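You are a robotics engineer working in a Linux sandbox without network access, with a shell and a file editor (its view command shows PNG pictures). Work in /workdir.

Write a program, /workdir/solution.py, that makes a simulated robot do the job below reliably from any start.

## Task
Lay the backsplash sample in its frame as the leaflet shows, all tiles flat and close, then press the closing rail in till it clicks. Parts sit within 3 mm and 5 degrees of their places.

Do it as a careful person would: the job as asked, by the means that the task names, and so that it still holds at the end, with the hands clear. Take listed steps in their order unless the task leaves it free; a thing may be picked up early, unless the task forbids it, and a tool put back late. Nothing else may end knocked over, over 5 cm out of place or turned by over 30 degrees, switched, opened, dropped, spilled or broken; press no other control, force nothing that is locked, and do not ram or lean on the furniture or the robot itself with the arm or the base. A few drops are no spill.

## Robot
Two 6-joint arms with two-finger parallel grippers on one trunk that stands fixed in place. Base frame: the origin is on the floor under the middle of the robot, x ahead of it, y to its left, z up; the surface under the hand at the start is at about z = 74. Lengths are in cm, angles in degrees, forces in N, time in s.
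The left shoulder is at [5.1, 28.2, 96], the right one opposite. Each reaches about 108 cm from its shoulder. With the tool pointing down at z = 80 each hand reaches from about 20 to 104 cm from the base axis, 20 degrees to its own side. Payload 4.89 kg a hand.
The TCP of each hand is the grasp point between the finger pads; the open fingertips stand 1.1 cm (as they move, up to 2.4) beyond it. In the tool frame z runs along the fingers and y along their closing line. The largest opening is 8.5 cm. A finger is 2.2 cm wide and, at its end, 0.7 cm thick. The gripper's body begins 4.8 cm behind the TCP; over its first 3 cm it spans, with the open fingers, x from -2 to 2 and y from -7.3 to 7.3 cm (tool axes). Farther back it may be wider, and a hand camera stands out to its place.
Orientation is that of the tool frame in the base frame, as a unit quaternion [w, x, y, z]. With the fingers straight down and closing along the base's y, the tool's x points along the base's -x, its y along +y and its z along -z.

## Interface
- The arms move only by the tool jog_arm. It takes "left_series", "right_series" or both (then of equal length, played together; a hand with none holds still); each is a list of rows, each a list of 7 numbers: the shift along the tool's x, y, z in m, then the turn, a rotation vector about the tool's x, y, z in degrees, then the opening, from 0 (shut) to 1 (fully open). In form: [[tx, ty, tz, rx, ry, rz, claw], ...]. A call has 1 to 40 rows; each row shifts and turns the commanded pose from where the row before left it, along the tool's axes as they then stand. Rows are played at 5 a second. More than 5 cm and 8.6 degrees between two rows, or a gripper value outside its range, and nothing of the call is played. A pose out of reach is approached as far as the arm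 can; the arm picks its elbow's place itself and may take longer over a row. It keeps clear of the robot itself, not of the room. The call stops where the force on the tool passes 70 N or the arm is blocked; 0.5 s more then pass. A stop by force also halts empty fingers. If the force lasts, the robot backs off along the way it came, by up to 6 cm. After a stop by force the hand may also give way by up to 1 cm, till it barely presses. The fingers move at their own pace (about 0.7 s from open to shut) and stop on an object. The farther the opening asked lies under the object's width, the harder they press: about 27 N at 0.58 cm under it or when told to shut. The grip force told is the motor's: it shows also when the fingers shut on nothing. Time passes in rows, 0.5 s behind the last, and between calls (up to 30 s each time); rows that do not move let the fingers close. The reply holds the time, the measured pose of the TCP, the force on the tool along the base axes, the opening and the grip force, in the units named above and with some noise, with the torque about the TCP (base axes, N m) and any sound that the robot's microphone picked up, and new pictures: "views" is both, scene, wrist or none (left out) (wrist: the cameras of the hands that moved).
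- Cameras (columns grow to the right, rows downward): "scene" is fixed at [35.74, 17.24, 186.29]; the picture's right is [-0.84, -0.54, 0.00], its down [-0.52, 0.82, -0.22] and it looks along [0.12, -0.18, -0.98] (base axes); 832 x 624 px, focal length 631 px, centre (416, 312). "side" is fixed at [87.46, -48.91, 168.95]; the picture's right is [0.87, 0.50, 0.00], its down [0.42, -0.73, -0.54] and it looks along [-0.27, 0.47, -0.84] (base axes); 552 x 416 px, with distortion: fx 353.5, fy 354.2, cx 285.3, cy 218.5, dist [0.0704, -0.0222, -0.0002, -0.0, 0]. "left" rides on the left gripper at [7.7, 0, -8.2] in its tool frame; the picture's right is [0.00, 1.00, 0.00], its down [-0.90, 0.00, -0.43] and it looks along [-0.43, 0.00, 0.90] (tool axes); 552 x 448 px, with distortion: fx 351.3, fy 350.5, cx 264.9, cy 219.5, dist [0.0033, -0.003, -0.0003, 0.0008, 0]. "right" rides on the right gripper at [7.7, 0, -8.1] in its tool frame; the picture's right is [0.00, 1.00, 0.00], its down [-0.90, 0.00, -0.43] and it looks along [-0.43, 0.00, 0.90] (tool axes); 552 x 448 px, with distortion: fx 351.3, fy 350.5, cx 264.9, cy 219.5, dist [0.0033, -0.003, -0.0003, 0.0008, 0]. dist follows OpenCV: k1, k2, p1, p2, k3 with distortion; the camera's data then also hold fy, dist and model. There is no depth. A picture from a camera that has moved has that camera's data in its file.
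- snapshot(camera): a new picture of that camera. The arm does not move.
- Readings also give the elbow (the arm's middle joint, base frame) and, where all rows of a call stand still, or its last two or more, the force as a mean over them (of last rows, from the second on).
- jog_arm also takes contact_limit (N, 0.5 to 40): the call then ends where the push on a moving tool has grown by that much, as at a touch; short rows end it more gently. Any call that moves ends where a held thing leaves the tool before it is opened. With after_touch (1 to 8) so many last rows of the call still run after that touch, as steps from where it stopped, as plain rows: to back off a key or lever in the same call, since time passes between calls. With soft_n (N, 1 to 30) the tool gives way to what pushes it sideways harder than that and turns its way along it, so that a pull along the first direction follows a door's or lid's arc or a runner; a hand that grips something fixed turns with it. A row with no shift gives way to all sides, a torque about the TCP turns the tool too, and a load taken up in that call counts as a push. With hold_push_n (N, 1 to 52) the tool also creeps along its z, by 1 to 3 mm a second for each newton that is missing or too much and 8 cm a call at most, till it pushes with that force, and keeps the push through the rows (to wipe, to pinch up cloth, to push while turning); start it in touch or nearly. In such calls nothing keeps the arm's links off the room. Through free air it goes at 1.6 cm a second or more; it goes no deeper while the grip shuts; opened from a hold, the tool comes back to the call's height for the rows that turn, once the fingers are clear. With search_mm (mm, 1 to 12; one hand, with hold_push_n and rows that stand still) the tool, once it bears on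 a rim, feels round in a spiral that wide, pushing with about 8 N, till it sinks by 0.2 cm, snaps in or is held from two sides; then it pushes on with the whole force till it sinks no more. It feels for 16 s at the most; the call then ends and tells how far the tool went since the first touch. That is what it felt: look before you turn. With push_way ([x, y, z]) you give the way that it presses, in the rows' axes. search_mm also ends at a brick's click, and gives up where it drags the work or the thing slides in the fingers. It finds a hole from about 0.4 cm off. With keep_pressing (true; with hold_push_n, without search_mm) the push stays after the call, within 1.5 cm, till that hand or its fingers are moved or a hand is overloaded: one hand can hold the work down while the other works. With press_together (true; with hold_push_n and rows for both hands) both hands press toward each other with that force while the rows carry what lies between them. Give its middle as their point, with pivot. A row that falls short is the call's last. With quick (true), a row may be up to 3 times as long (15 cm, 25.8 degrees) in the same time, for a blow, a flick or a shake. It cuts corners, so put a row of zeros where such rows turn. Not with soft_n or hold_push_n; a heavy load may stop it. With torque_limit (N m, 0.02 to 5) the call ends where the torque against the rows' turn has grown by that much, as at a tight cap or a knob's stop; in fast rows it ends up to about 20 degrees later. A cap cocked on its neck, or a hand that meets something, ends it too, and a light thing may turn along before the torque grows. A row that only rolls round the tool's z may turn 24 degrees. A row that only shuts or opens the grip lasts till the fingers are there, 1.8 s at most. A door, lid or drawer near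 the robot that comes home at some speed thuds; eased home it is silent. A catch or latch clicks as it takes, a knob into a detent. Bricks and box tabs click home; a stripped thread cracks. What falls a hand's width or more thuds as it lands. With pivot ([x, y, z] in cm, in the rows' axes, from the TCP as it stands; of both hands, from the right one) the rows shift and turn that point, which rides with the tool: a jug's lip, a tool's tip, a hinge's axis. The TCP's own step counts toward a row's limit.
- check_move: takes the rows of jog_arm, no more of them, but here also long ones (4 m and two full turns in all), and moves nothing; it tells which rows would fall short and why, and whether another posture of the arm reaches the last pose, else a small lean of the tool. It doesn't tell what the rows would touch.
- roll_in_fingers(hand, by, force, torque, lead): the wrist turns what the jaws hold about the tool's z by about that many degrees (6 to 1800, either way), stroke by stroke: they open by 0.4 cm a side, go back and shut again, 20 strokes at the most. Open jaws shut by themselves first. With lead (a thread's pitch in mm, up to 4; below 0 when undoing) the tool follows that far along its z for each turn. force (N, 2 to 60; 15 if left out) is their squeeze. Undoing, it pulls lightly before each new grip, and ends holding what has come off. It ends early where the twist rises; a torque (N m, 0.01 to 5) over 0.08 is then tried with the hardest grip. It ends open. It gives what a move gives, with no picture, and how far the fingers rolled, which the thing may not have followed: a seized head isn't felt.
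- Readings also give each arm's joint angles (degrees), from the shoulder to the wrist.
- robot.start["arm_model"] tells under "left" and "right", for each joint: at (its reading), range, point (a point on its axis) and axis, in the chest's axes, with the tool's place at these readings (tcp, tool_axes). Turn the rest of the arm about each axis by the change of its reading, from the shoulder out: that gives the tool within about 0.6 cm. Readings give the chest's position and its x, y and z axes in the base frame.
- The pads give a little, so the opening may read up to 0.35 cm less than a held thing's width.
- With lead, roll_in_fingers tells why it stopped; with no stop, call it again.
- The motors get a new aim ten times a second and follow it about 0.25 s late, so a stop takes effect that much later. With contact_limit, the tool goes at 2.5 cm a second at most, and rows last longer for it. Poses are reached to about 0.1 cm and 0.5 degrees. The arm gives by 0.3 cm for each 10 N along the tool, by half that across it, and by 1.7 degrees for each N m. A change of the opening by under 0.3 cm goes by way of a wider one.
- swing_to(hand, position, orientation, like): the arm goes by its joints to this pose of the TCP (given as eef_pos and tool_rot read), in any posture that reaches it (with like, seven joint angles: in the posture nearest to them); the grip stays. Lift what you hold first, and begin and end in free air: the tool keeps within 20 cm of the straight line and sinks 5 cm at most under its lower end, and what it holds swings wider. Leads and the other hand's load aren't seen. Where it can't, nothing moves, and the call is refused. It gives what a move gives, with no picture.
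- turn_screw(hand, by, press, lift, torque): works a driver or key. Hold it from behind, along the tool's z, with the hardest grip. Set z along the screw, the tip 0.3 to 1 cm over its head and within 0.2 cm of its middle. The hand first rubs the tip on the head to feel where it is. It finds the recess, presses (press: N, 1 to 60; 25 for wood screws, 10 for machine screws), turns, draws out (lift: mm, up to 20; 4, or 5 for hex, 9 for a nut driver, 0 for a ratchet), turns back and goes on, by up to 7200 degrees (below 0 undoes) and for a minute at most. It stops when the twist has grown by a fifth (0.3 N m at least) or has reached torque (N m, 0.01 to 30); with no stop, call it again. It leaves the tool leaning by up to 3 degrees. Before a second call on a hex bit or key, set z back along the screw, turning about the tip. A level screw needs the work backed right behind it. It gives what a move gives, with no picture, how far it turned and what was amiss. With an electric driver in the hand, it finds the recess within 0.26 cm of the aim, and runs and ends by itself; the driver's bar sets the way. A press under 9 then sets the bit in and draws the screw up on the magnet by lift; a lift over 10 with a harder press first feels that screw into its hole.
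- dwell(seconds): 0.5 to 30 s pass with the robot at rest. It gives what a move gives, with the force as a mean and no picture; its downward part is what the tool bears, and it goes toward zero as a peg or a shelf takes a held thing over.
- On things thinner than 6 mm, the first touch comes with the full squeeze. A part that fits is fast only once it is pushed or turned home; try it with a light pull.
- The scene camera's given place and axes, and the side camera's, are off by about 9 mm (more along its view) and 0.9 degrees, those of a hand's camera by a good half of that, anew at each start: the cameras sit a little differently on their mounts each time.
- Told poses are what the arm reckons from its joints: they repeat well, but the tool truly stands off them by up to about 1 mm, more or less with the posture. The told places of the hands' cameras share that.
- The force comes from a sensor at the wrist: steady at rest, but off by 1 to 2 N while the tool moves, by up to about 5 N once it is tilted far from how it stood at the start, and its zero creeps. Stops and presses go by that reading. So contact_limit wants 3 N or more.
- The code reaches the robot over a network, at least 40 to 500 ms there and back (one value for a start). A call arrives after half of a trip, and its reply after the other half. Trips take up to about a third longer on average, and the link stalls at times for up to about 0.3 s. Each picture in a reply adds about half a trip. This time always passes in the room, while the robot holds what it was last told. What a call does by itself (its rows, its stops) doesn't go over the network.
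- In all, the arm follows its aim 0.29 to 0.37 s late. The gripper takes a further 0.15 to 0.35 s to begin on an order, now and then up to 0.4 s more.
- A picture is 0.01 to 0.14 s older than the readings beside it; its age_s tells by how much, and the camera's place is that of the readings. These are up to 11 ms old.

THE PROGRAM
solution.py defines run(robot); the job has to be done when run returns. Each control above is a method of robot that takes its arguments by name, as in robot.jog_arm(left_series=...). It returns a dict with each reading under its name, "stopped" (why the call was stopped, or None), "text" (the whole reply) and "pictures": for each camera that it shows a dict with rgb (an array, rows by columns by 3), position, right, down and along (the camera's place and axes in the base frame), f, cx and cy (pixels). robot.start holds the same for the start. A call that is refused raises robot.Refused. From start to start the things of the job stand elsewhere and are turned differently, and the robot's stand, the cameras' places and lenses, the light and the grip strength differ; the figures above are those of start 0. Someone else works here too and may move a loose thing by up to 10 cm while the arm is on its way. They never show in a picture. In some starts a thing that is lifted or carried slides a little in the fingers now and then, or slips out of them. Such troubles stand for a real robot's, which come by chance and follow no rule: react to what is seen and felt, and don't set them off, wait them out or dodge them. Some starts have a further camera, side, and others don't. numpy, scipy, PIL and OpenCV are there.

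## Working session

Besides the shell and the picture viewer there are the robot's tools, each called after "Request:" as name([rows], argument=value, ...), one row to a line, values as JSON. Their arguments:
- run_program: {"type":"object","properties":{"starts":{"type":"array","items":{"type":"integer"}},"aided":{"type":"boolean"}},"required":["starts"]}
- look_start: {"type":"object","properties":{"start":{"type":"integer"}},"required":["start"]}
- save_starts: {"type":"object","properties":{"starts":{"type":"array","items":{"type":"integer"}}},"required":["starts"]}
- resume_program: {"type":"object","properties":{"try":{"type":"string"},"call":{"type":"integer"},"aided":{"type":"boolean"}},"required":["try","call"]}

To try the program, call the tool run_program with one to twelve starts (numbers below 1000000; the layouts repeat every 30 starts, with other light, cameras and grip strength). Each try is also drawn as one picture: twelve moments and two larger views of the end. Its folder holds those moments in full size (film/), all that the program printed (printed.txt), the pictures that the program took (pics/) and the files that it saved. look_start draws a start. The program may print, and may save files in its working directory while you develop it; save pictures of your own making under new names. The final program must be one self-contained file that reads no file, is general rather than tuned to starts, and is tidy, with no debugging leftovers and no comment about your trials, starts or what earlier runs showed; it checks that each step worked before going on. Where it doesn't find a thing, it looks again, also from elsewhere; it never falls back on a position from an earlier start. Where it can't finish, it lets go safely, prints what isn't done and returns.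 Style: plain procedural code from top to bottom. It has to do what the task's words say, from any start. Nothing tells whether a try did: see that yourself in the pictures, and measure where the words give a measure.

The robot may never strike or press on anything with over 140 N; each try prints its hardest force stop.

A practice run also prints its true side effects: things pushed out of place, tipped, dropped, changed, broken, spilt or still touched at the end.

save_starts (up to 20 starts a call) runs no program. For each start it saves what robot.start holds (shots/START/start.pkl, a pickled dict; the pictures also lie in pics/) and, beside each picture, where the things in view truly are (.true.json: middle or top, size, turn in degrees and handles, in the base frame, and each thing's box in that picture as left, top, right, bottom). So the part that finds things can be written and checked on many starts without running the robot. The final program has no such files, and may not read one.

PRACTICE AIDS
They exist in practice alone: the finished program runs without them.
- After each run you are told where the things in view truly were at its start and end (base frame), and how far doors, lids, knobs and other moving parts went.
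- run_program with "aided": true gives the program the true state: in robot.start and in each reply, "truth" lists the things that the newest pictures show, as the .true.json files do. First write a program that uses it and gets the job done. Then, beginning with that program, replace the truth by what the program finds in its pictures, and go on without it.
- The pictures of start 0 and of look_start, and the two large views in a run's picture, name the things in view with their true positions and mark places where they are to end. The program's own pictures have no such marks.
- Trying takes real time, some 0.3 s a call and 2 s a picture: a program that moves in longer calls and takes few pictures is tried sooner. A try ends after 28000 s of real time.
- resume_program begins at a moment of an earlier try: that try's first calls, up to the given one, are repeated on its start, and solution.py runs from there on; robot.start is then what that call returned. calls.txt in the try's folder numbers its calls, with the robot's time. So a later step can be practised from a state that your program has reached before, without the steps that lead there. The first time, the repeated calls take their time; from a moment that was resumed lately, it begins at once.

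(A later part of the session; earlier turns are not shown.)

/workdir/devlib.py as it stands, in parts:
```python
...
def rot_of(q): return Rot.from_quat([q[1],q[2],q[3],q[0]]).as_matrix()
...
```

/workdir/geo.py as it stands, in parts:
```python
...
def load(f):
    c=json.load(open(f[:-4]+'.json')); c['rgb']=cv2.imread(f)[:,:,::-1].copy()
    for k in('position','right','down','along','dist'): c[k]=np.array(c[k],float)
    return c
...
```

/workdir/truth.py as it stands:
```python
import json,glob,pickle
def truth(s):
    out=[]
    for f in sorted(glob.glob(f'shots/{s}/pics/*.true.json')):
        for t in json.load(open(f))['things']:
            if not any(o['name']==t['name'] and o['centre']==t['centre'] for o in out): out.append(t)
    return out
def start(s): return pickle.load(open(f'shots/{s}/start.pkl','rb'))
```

```bash
cd /workdir; cat > show.py <<'E'
import pickle,cv2,numpy as np,sys
def sheet(ims,cols,scale=1,name='pics/a.png'):
    ims=[cv2.resize(np.ascontiguousarray(i),None,fx=scale,fy=scale,interpolation=cv2.INTER_AREA) for i in ims]
    while len(ims)%cols: ims.append(np.zeros_like(ims[0]))
    cv2.imwrite(name,np.vstack([np.hstack(ims[i:i+cols]) for i in range(0,len(ims),cols)])[:,:,::-1])
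E
python3 -c "
from show import *
ims=[]
for s in (13,24,28,4):
    T,log=pickle.load(open(f'runs/007_start{s}/log.pkl','rb'))
    for h in('left','right'):
        ims+=[st['pictures'][h]['rgb'][::-1,::-1] for st in log if st['tag']=='survey']
sheet(ims,6,.6)
"
```

```text
(no output)
```

View /workdir/pics/a.png

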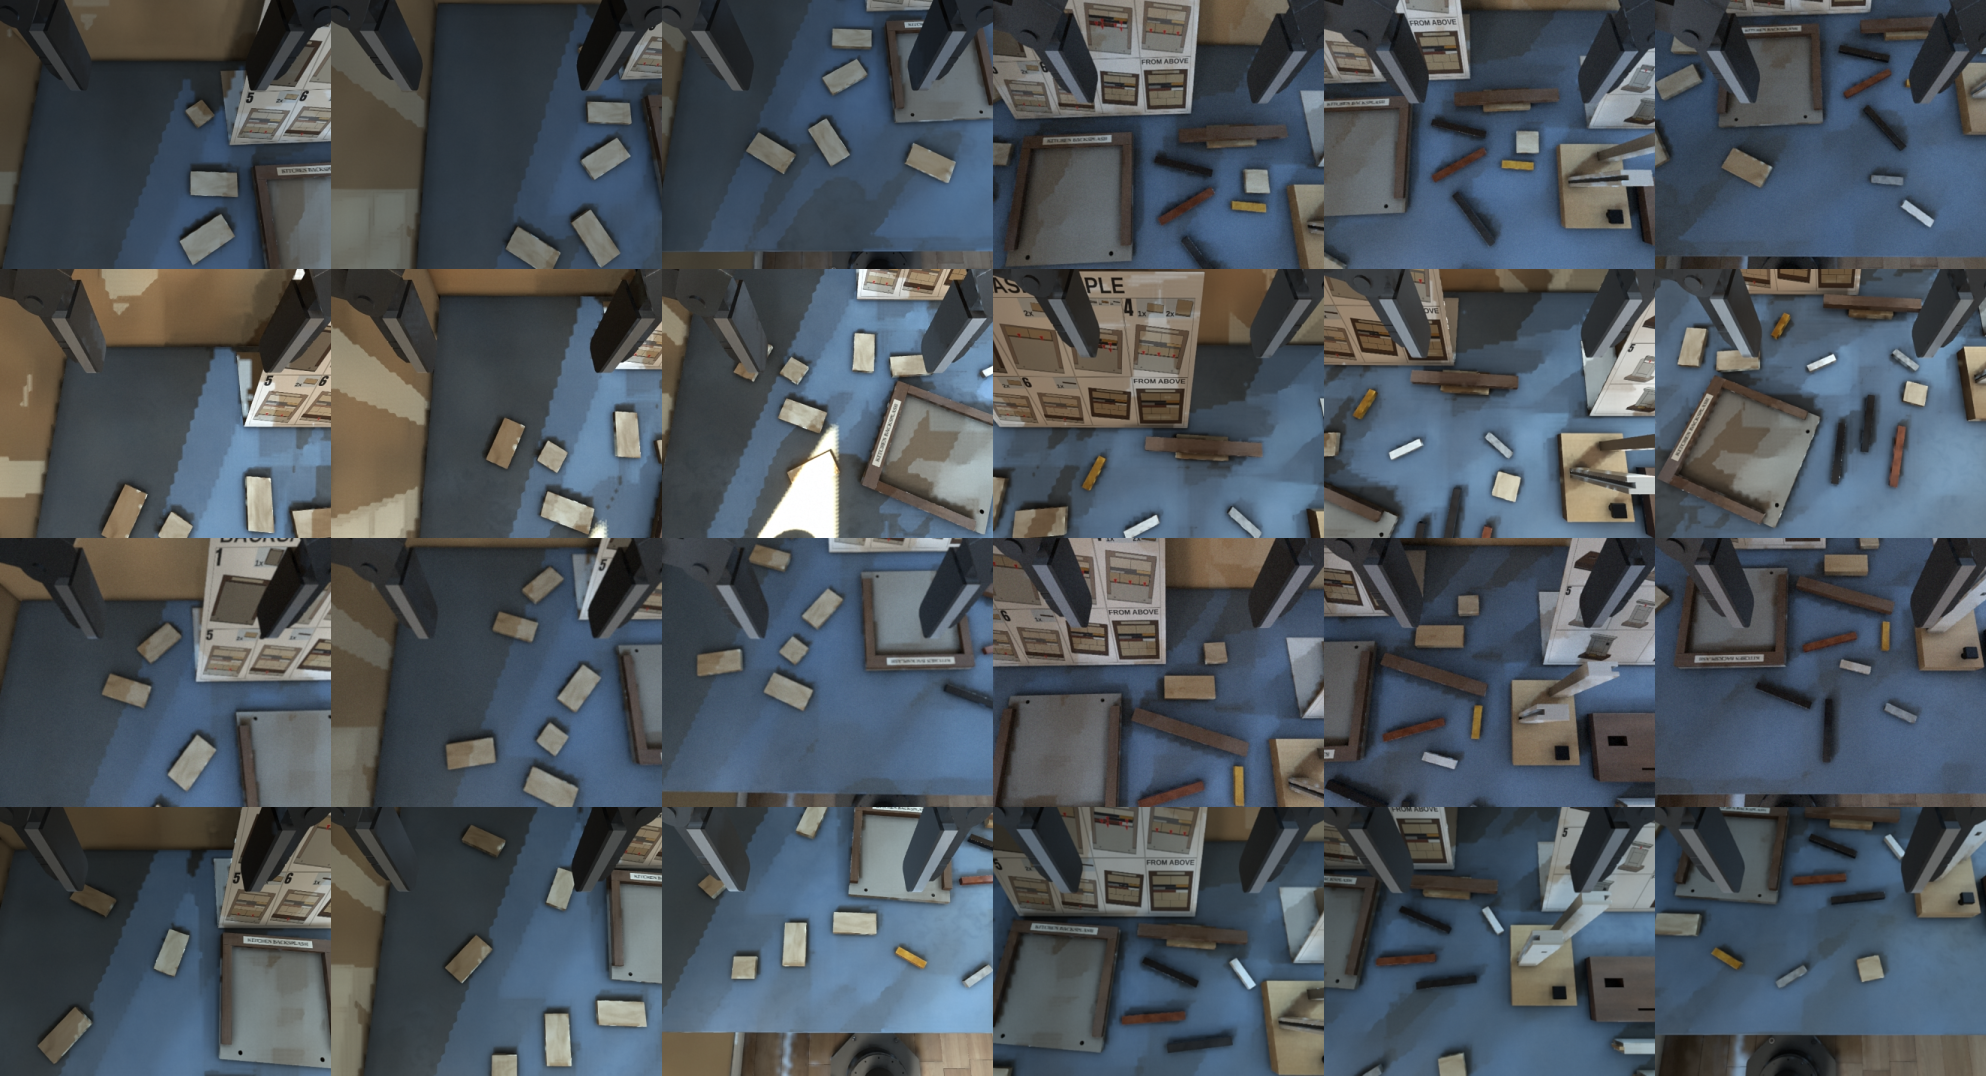

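```bash
cd /workdir; python3 -c "
from show import *
ims=[]
for s,idx in ((24,[0,2,3,5]),(28,[2,3,5,6]),(4,[0,3,4,6])):
    T,log=pickle.load(open(f'runs/007_start{s}/log.pkl','rb'))
    L=[st for st in log if 'thing' in st]
    print([(l['tag'],l['thing']['centre']) for l in L])
    ims+=[list(L[min(i,len(L)-1)]['pictures'].values())[0]['rgb'] for i in idx]
sheet(ims,4,.85)
"
```

```text
[('stone tile', [51.9, 29.4, 74.6]), ('stone tile', [39.7, 26.7, 74.6]), ('copper strip', [41.9, -32.7, 74.6]), ('black strip', [49.0, -26.6, 74.6]), ('black strip', [42.5, -20.0, 74.6])]
[('stone tile', [56.4, 49.5, 74.6]), ('stone tile', [49.7, 33.0, 74.6]), ('amber strip', [62.9, -31.8, 74.6]), ('pearl strip', [55.2, -24.4, 74.6]), ('closing rail', [73.1, -22.3, 75.2]), ('copper strip', [61.3, -18.6, 74.6]), ('black strip', [41.3, -18.1, 74.6])]
[('stone tile', [69.1, 48.9, 74.6]), ('square stone tile', [47.2, 41.0, 74.6]), ('black strip', [64.3, -25.4, 74.6]), ('closing rail', [87.0, -24.4, 75.9]), ('black strip', [78.7, -19.6, 74.6]), ('copper strip', [69.2, -16.2, 74.6]), ('slate strip', [45.6, -10.4, 74.6])]
```

View /workdir/pics/a.png

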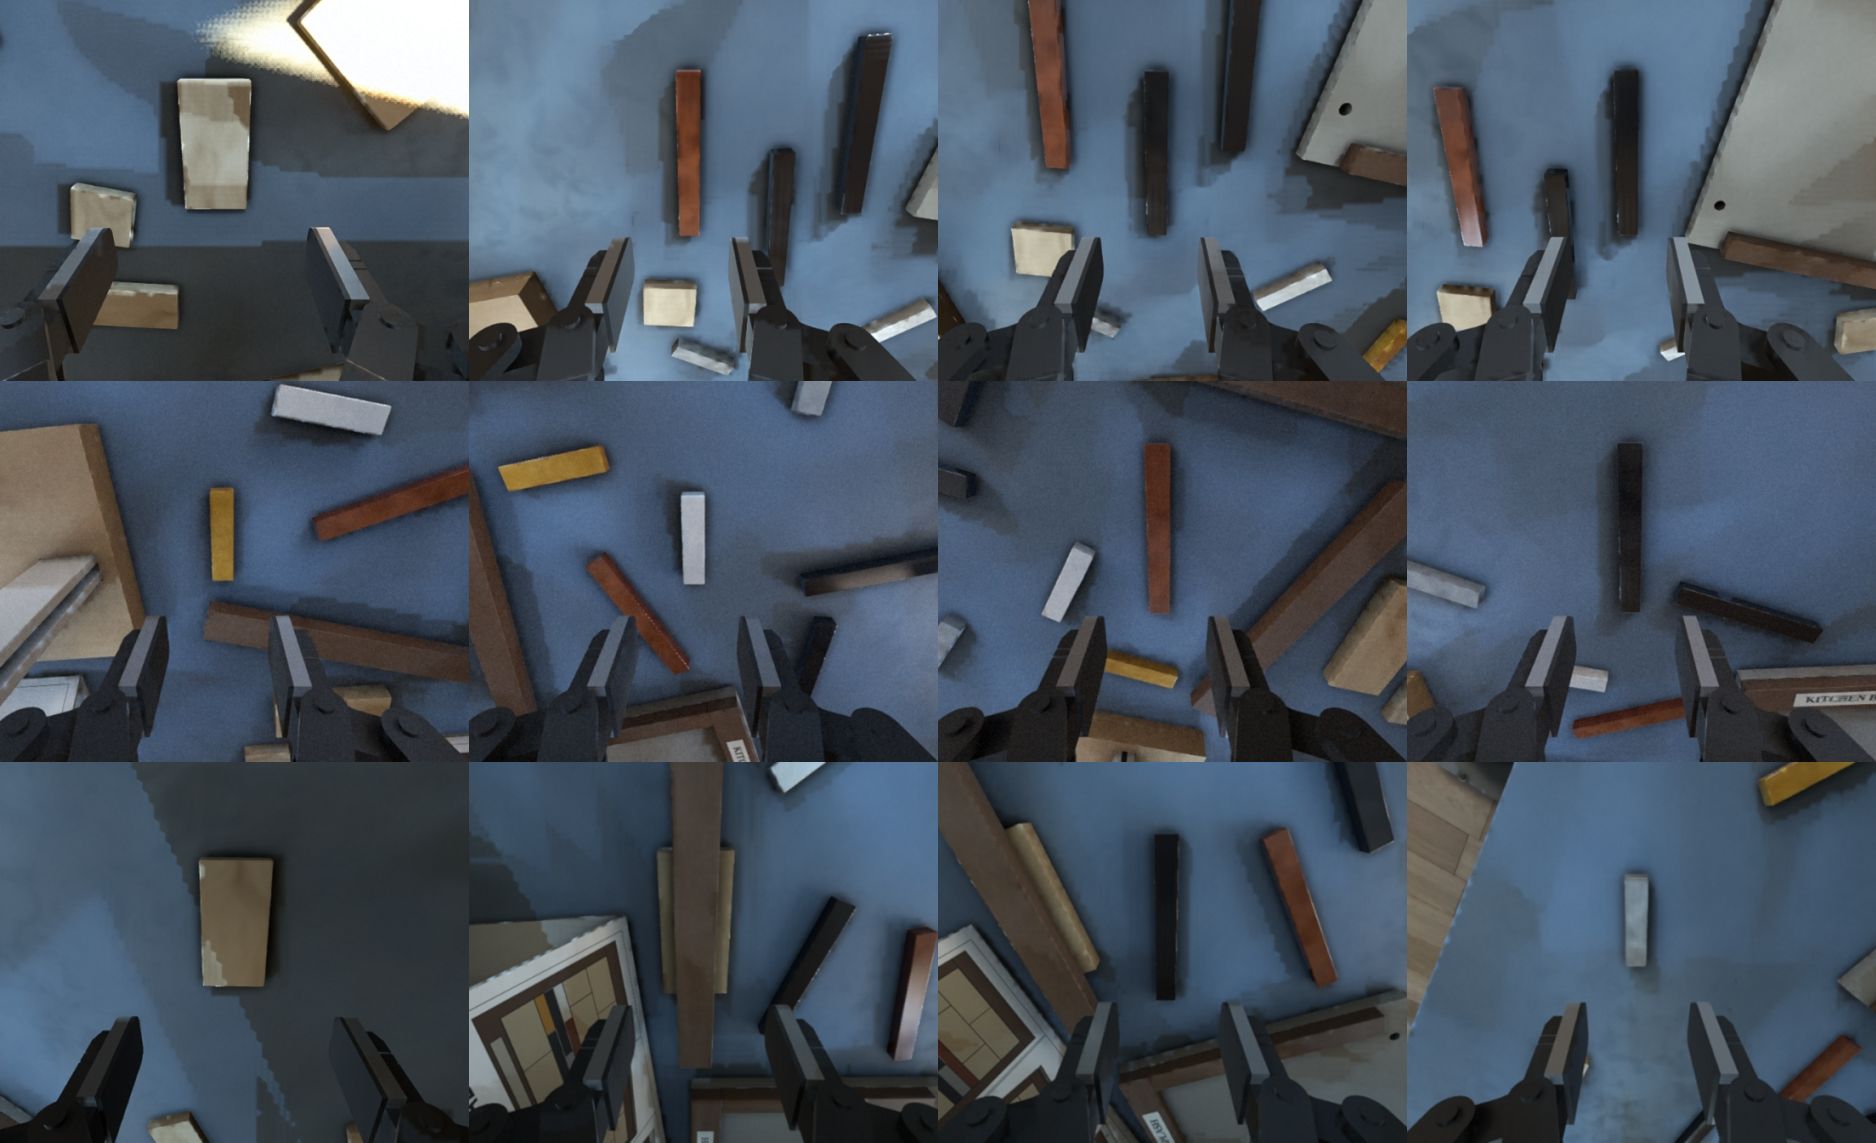

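Request:
save_starts(starts=[30,31,32,33,34,35,36,37,38,39,40,41,42,43,44,45,46,47,48,49])

```text
shots/30: start.pkl, pics/000_scene.true.json, pics/000_right.true.json, pics/000_left.true.json, pics/000_side.true.json
shots/31: start.pkl, pics/000_scene.true.json, pics/000_right.true.json, pics/000_left.true.json, pics/000_side.true.json
shots/32: start.pkl, pics/000_scene.true.json, pics/000_right.true.json, pics/000_left.true.json, pics/000_side.true.json
shots/33: start.pkl, pics/000_scene.true.json, pics/000_right.true.json, pics/000_left.true.json, pics/000_side.true.json
shots/34: start.pkl, pics/000_scene.true.json, pics/000_right.true.json, pics/000_left.true.json, pics/000_side.true.json
shots/35: start.pkl, pics/000_scene.true.json, pics/000_right.true.json, pics/000_left.true.json, pics/000_side.true.json
shots/36: start.pkl, pics/000_scene.true.json, pics/000_right.true.json, pics/000_left.true.json, pics/000_side.true.json
shots/37: start.pkl, pics/000_scene.true.json, pics/000_right.true.json, pics/000_left.true.json, pics/000_side.true.json
shots/38: start.pkl, pics/000_scene.true.json, pics/000_right.true.json, pics/000_left.true.json, pics/000_side.true.json
shots/39: start.pkl, pics/000_scene.true.json, pics/000_right.true.json, pics/000_left.true.json, pics/000_side.true.json
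shots/40: start.pkl, pics/000_scene.true.json, pics/000_right.true.json, pics/000_left.true.json, pics/000_side.true.json
shots/41: start.pkl, pics/000_scene.true.json, pics/000_right.true.json, pics/000_left.true.json, pics/000_side.true.json
shots/42: start.pkl, pics/000_scene.true.json, pics/000_right.true.json, pics/000_left.true.json, pics/000_side.true.json
shots/43: start.pkl, pics/000_scene.true.json, pics/000_right.true.json, pics/000_left.true.json, pics/000_side.true.json
shots/44: start.pkl, pics/000_scene.true.json, pics/000_right.true.json, pics/000_left.true.json, pics/000_side.true.json
shots/45: start.pkl, pics/000_scene.true.json, pics/000_right.true.json, pics/000_left.true.json, pics/000_side.true.json
shots/46: start.pkl, pics/000_scene.true.json, pics/000_right.true.json, pics/000_left.true.json, pics/000_side.true.json
shots/47: start.pkl, pics/000_scene.true.json, pics/000_right.true.json, pics/000_left.true.json, pics/000_side.true.json
shots/48: start.pkl, pics/000_scene.true.json, pics/000_right.true.json, pics/000_left.true.json, pics/000_side.true.json
shots/49: start.pkl, pics/000_scene.true.json, pics/000_right.true.json, pics/000_left.true.json, pics/000_side.true.json
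```

Request:
save_starts(starts=[50,51,52,53,54,55,56,57,58,59,84,114,144,60,61,62,63,64,65,66])

```text
shots/50: start.pkl, pics/000_scene.true.json, pics/000_right.true.json, pics/000_left.true.json, pics/000_side.true.json
shots/51: start.pkl, pics/000_scene.true.json, pics/000_right.true.json, pics/000_left.true.json, pics/000_side.true.json
shots/52: start.pkl, pics/000_scene.true.json, pics/000_right.true.json, pics/000_left.true.json, pics/000_side.true.json
shots/53: start.pkl, pics/000_scene.true.json, pics/000_right.true.json, pics/000_left.true.json, pics/000_side.true.json
shots/54: start.pkl, pics/000_scene.true.json, pics/000_right.true.json, pics/000_left.true.json, pics/000_side.true.json
shots/55: start.pkl, pics/000_scene.true.json, pics/000_right.true.json, pics/000_left.true.json, pics/000_side.true.json
shots/56: start.pkl, pics/000_scene.true.json, pics/000_right.true.json, pics/000_left.true.json, pics/000_side.true.json
shots/57: start.pkl, pics/000_scene.true.json, pics/000_right.true.json, pics/000_left.true.json, pics/000_side.true.json
shots/58: start.pkl, pics/000_scene.true.json, pics/000_right.true.json, pics/000_left.true.json, pics/000_side.true.json
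shots/59: start.pkl, pics/000_scene.true.json, pics/000_right.true.json, pics/000_left.true.json, pics/000_side.true.json
shots/84: start.pkl, pics/000_scene.true.json, pics/000_right.true.json, pics/000_left.true.json, pics/000_side.true.json
shots/114: start.pkl, pics/000_scene.true.json, pics/000_right.true.json, pics/000_left.true.json, pics/000_side.true.json
shots/144: start.pkl, pics/000_scene.true.json, pics/000_right.true.json, pics/000_left.true.json, pics/000_side.true.json
shots/60: start.pkl, pics/000_scene.true.json, pics/000_right.true.json, pics/000_left.true.json, pics/000_side.true.json
shots/61: start.pkl, pics/000_scene.true.json, pics/000_right.true.json, pics/000_left.true.json, pics/000_side.true.json
shots/62: start.pkl, pics/000_scene.true.json, pics/000_right.true.json, pics/000_left.true.json, pics/000_side.true.json
shots/63: start.pkl, pics/000_scene.true.json, pics/000_right.true.json, pics/000_left.true.json, pics/000_side.true.json
shots/64: start.pkl, pics/000_scene.true.json, pics/000_right.true.json, pics/000_left.true.json, pics/000_side.true.json
shots/65: start.pkl, pics/000_scene.true.json, pics/000_right.true.json, pics/000_left.true.json, pics/000_side.true.json
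shots/66: start.pkl, pics/000_scene.true.json, pics/000_right.true.json, pics/000_left.true.json, pics/000_side.true.json
```

```bash
cd /workdir; python3 -c "
from truth import *
from show import *
import os
ims=[]
X,Y=np.meshgrid(np.arange(105,25,-.5),np.arange(60,-60,-.5),indexing='ij')
P=np.stack([X,Y,X*0+74.5],-1)
for s in sorted(map(int,os.listdir('shots'))):
    c=start(s)['pictures']['scene']; Q=(P-c['position'])@np.array([c['right'],c['down'],c['along']]).T
    im=cv2.remap(c['rgb'],(c['f']*Q[...,0]/Q[...,2]+c['cx']).astype('f'),(c['f']*Q[...,1]/Q[...,2]+c['cy']).astype('f'),cv2.INTER_LINEAR)
    cv2.putText(im,str(s),(3,155),0,.6,(255,255,0),2); ims.append(im)
    if s>=30:
        a=sorted((t['name'],t['centre']) for t in truth(s) if 'strip' in t['name'] or 'stone' in t['name']); b=sorted((t['name'],t['centre']) for t in truth(s%30) if 'strip' in t['name'] or 'stone' in t['name'])
        if a!=b: print(s,'differs',len(a),len(b))
sheet(ims,9,.9)
"
```

```text
43 differs 13 13
51 differs 13 13
52 differs 13 13
84 differs 13 13
```

View /workdir/pics/a.png

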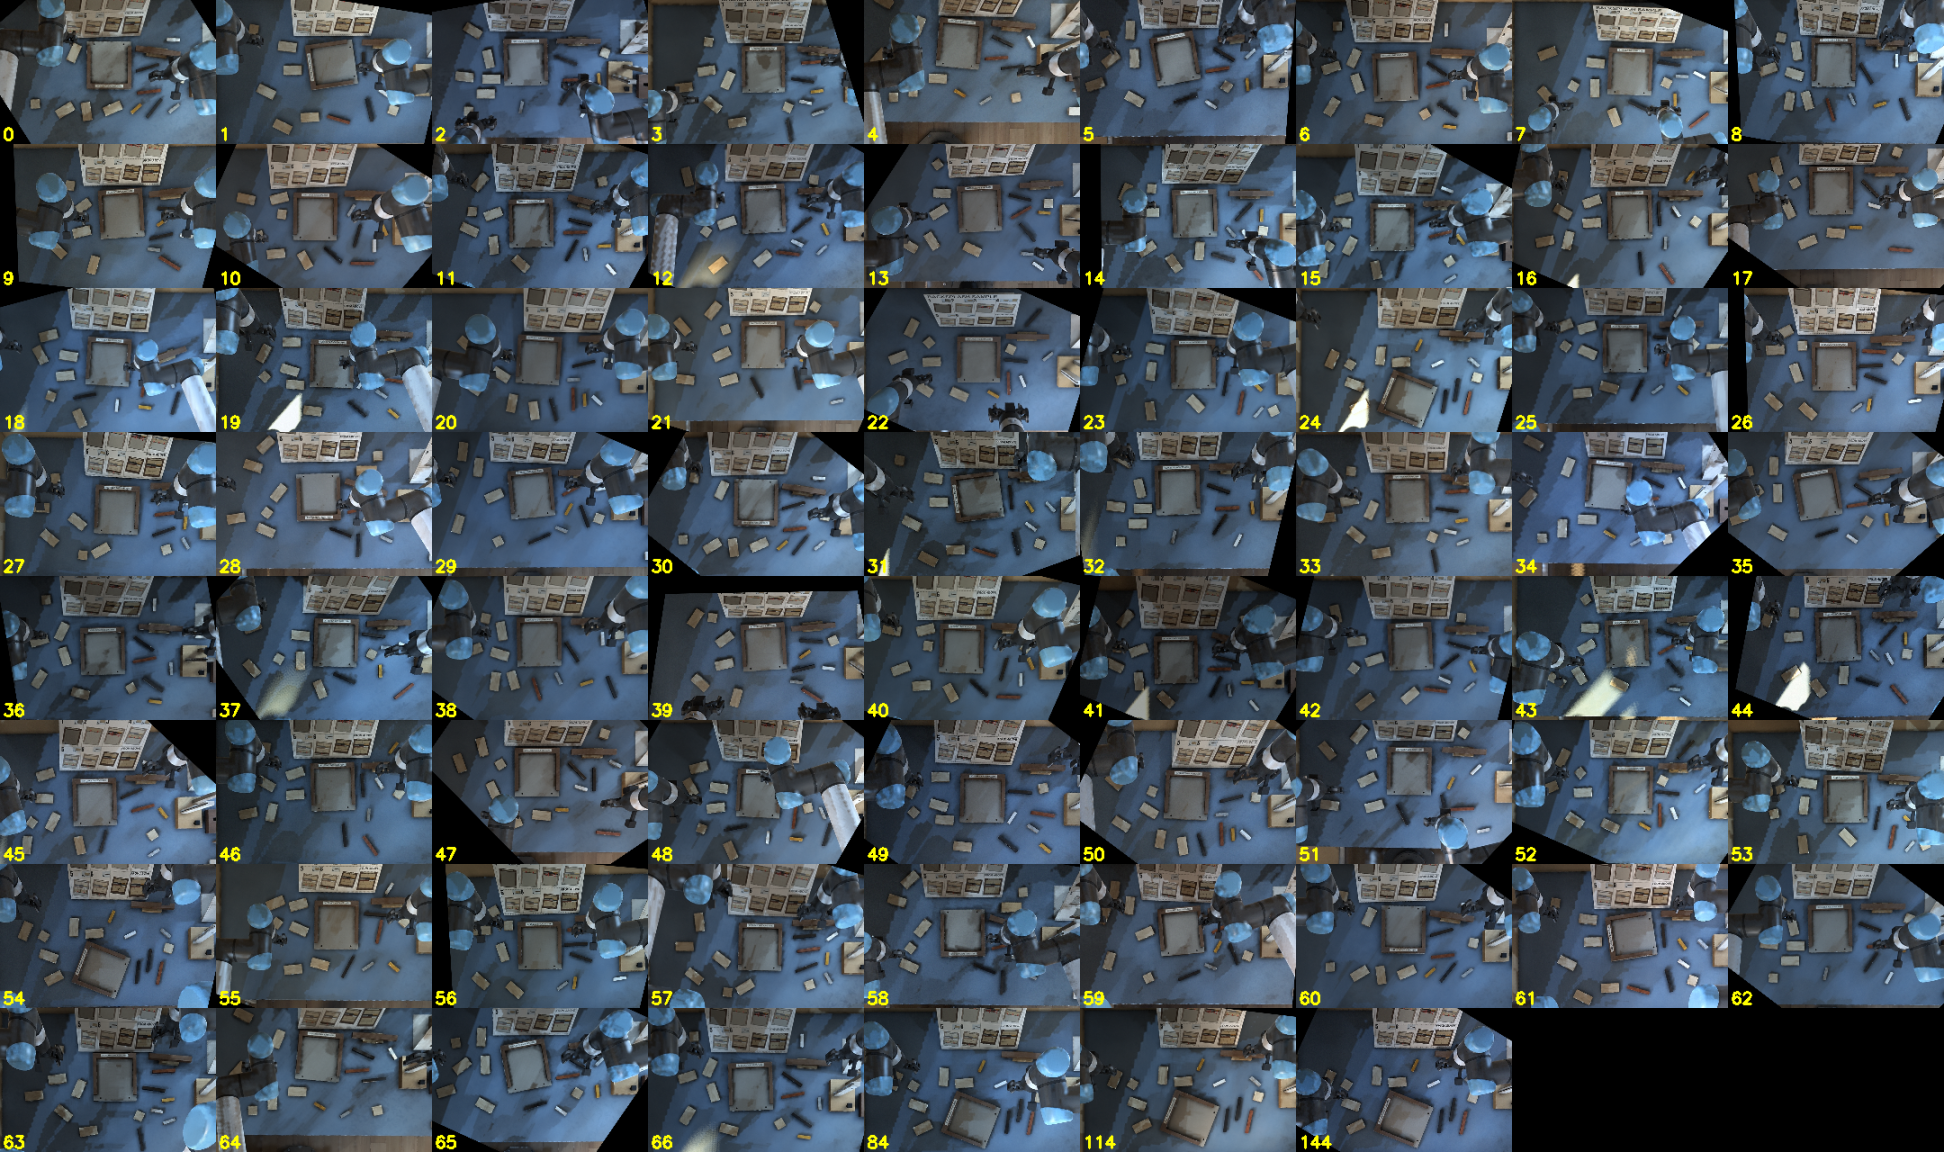

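```bash
cd /workdir; python3 -c "
import pickle,numpy as np
from devlib import *
for s in (13,28):
    T,log=pickle.load(open(f'runs/007_start{s}/log.pkl','rb'))
    for h in('left','right'):
        o=[];a=[]
        for st in log:
            if h in st['pictures']:
                p=st['pictures'][h]; R=rot_of(st[h+'_tool_rot']); o.append(R.T@(p['position']-st[h+'_eef_pos'])); a.append(np.r_[R.T@p['along'],R.T@p['right']])
        print(s,h,np.round(np.mean(o,0),3),np.round(np.std(o,0),3),np.round(np.mean(a,0),4),np.round(np.std(a,0),4))
        if s==13: print(np.round(o,2).tolist())
print(log[5]['text'])
"
```

```text
13 left [ 7.679  0.091 -8.12 ] [0.067 0.056 0.016] [-4.293e-01  1.000e-03  9.031e-01 -1.000e-04  1.000e+00 -1.100e-03] [0.0011 0.0009 0.0005 0.0005 0.     0.001 ]
[[7.72, 0.12, -8.14], [7.69, 0.14, -8.11], [7.72, 0.12, -8.13], [7.71, 0.11, -8.12], [7.56, 0.04, -8.11], [7.7, 0.14, -8.09], [7.79, -0.04, -8.12], [7.59, 0.06, -8.11], [7.63, 0.12, -8.14]]
13 right [ 7.671e+00 -4.000e-03 -8.094e+00] [0.014 0.034 0.021] [-4.295e-01  1.000e-04  9.030e-01 -3.000e-04  1.000e+00 -2.000e-04] [0.0011 0.0011 0.0005 0.0008 0.     0.0012]
[[7.66, -0.0, -8.09], [7.66, -0.01, -8.08], [7.65, -0.01, -8.12], [7.67, -0.01, -8.08], [7.68, 0.08, -8.12], [7.65, -0.03, -8.12], [7.68, -0.05, -8.09], [7.7, 0.04, -8.1], [7.67, -0.03, -8.12], [7.67, -0.01, -8.06], [7.67, -0.02, -8.06], [7.68, 0.02, -8.09]]
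28 left [ 7.764e+00 -5.000e-03 -8.109e+00] [0.062 0.07  0.015] [-4.305e-01 -5.000e-04  9.026e-01 -1.000e-04  1.000e+00  5.000e-04] [0.0007 0.0008 0.0003 0.0008 0.     0.0008]
28 right [ 7.689  0.028 -8.077] [0.023 0.02  0.013] [-4.303e-01 -8.000e-04  9.027e-01 -9.000e-04  1.000e+00  5.000e-04] [0.0008 0.0008 0.0004 0.0006 0.     0.0008]
t: 14.3
left_eef_pos: [64.07, 3.71, 100.1]
left_tool_rot: [-0.002, -0.001, 1.0, 0.003]
left_wrist_force: [-0.5, 0.1, -0.1]
left_wrist_torque: [-0.02, -0.08, -0.02]
left_width: 8.52
left_grip_force: 0.1
left_joint angles: [22.4, 28.4, 0.0, 74.9, 103.1, 90.2, 22.5]
left_elbow: [24.41, 33.59, 133.38]
right_eef_pos: [40.02, -45.01, 110.05]
right_tool_rot: [0.001, 0.0, 1.0, 0.001]
right_wrist_force: [-0.2, 0.4, 0.1]
right_wrist_torque: [-0.05, -0.02, -0.01]
right_width: 8.52
right_grip_force: 0.1
right_joint angles: [-28.2, -24.8, 0.0, 115.3, 90.5, 89.9, -28.2]
right_elbow: [-9.38, -33.0, 134.6]
left joints allow a turn about the tool's z of: [190.0, -150.0]
chest position: [-0.02, -0.02, 96.01]
chest axes: [[1.0, -0.0001, 0.0], [0.0001, 1.0, -0.0001], [0.0, 0.0001, 1.0]]
```

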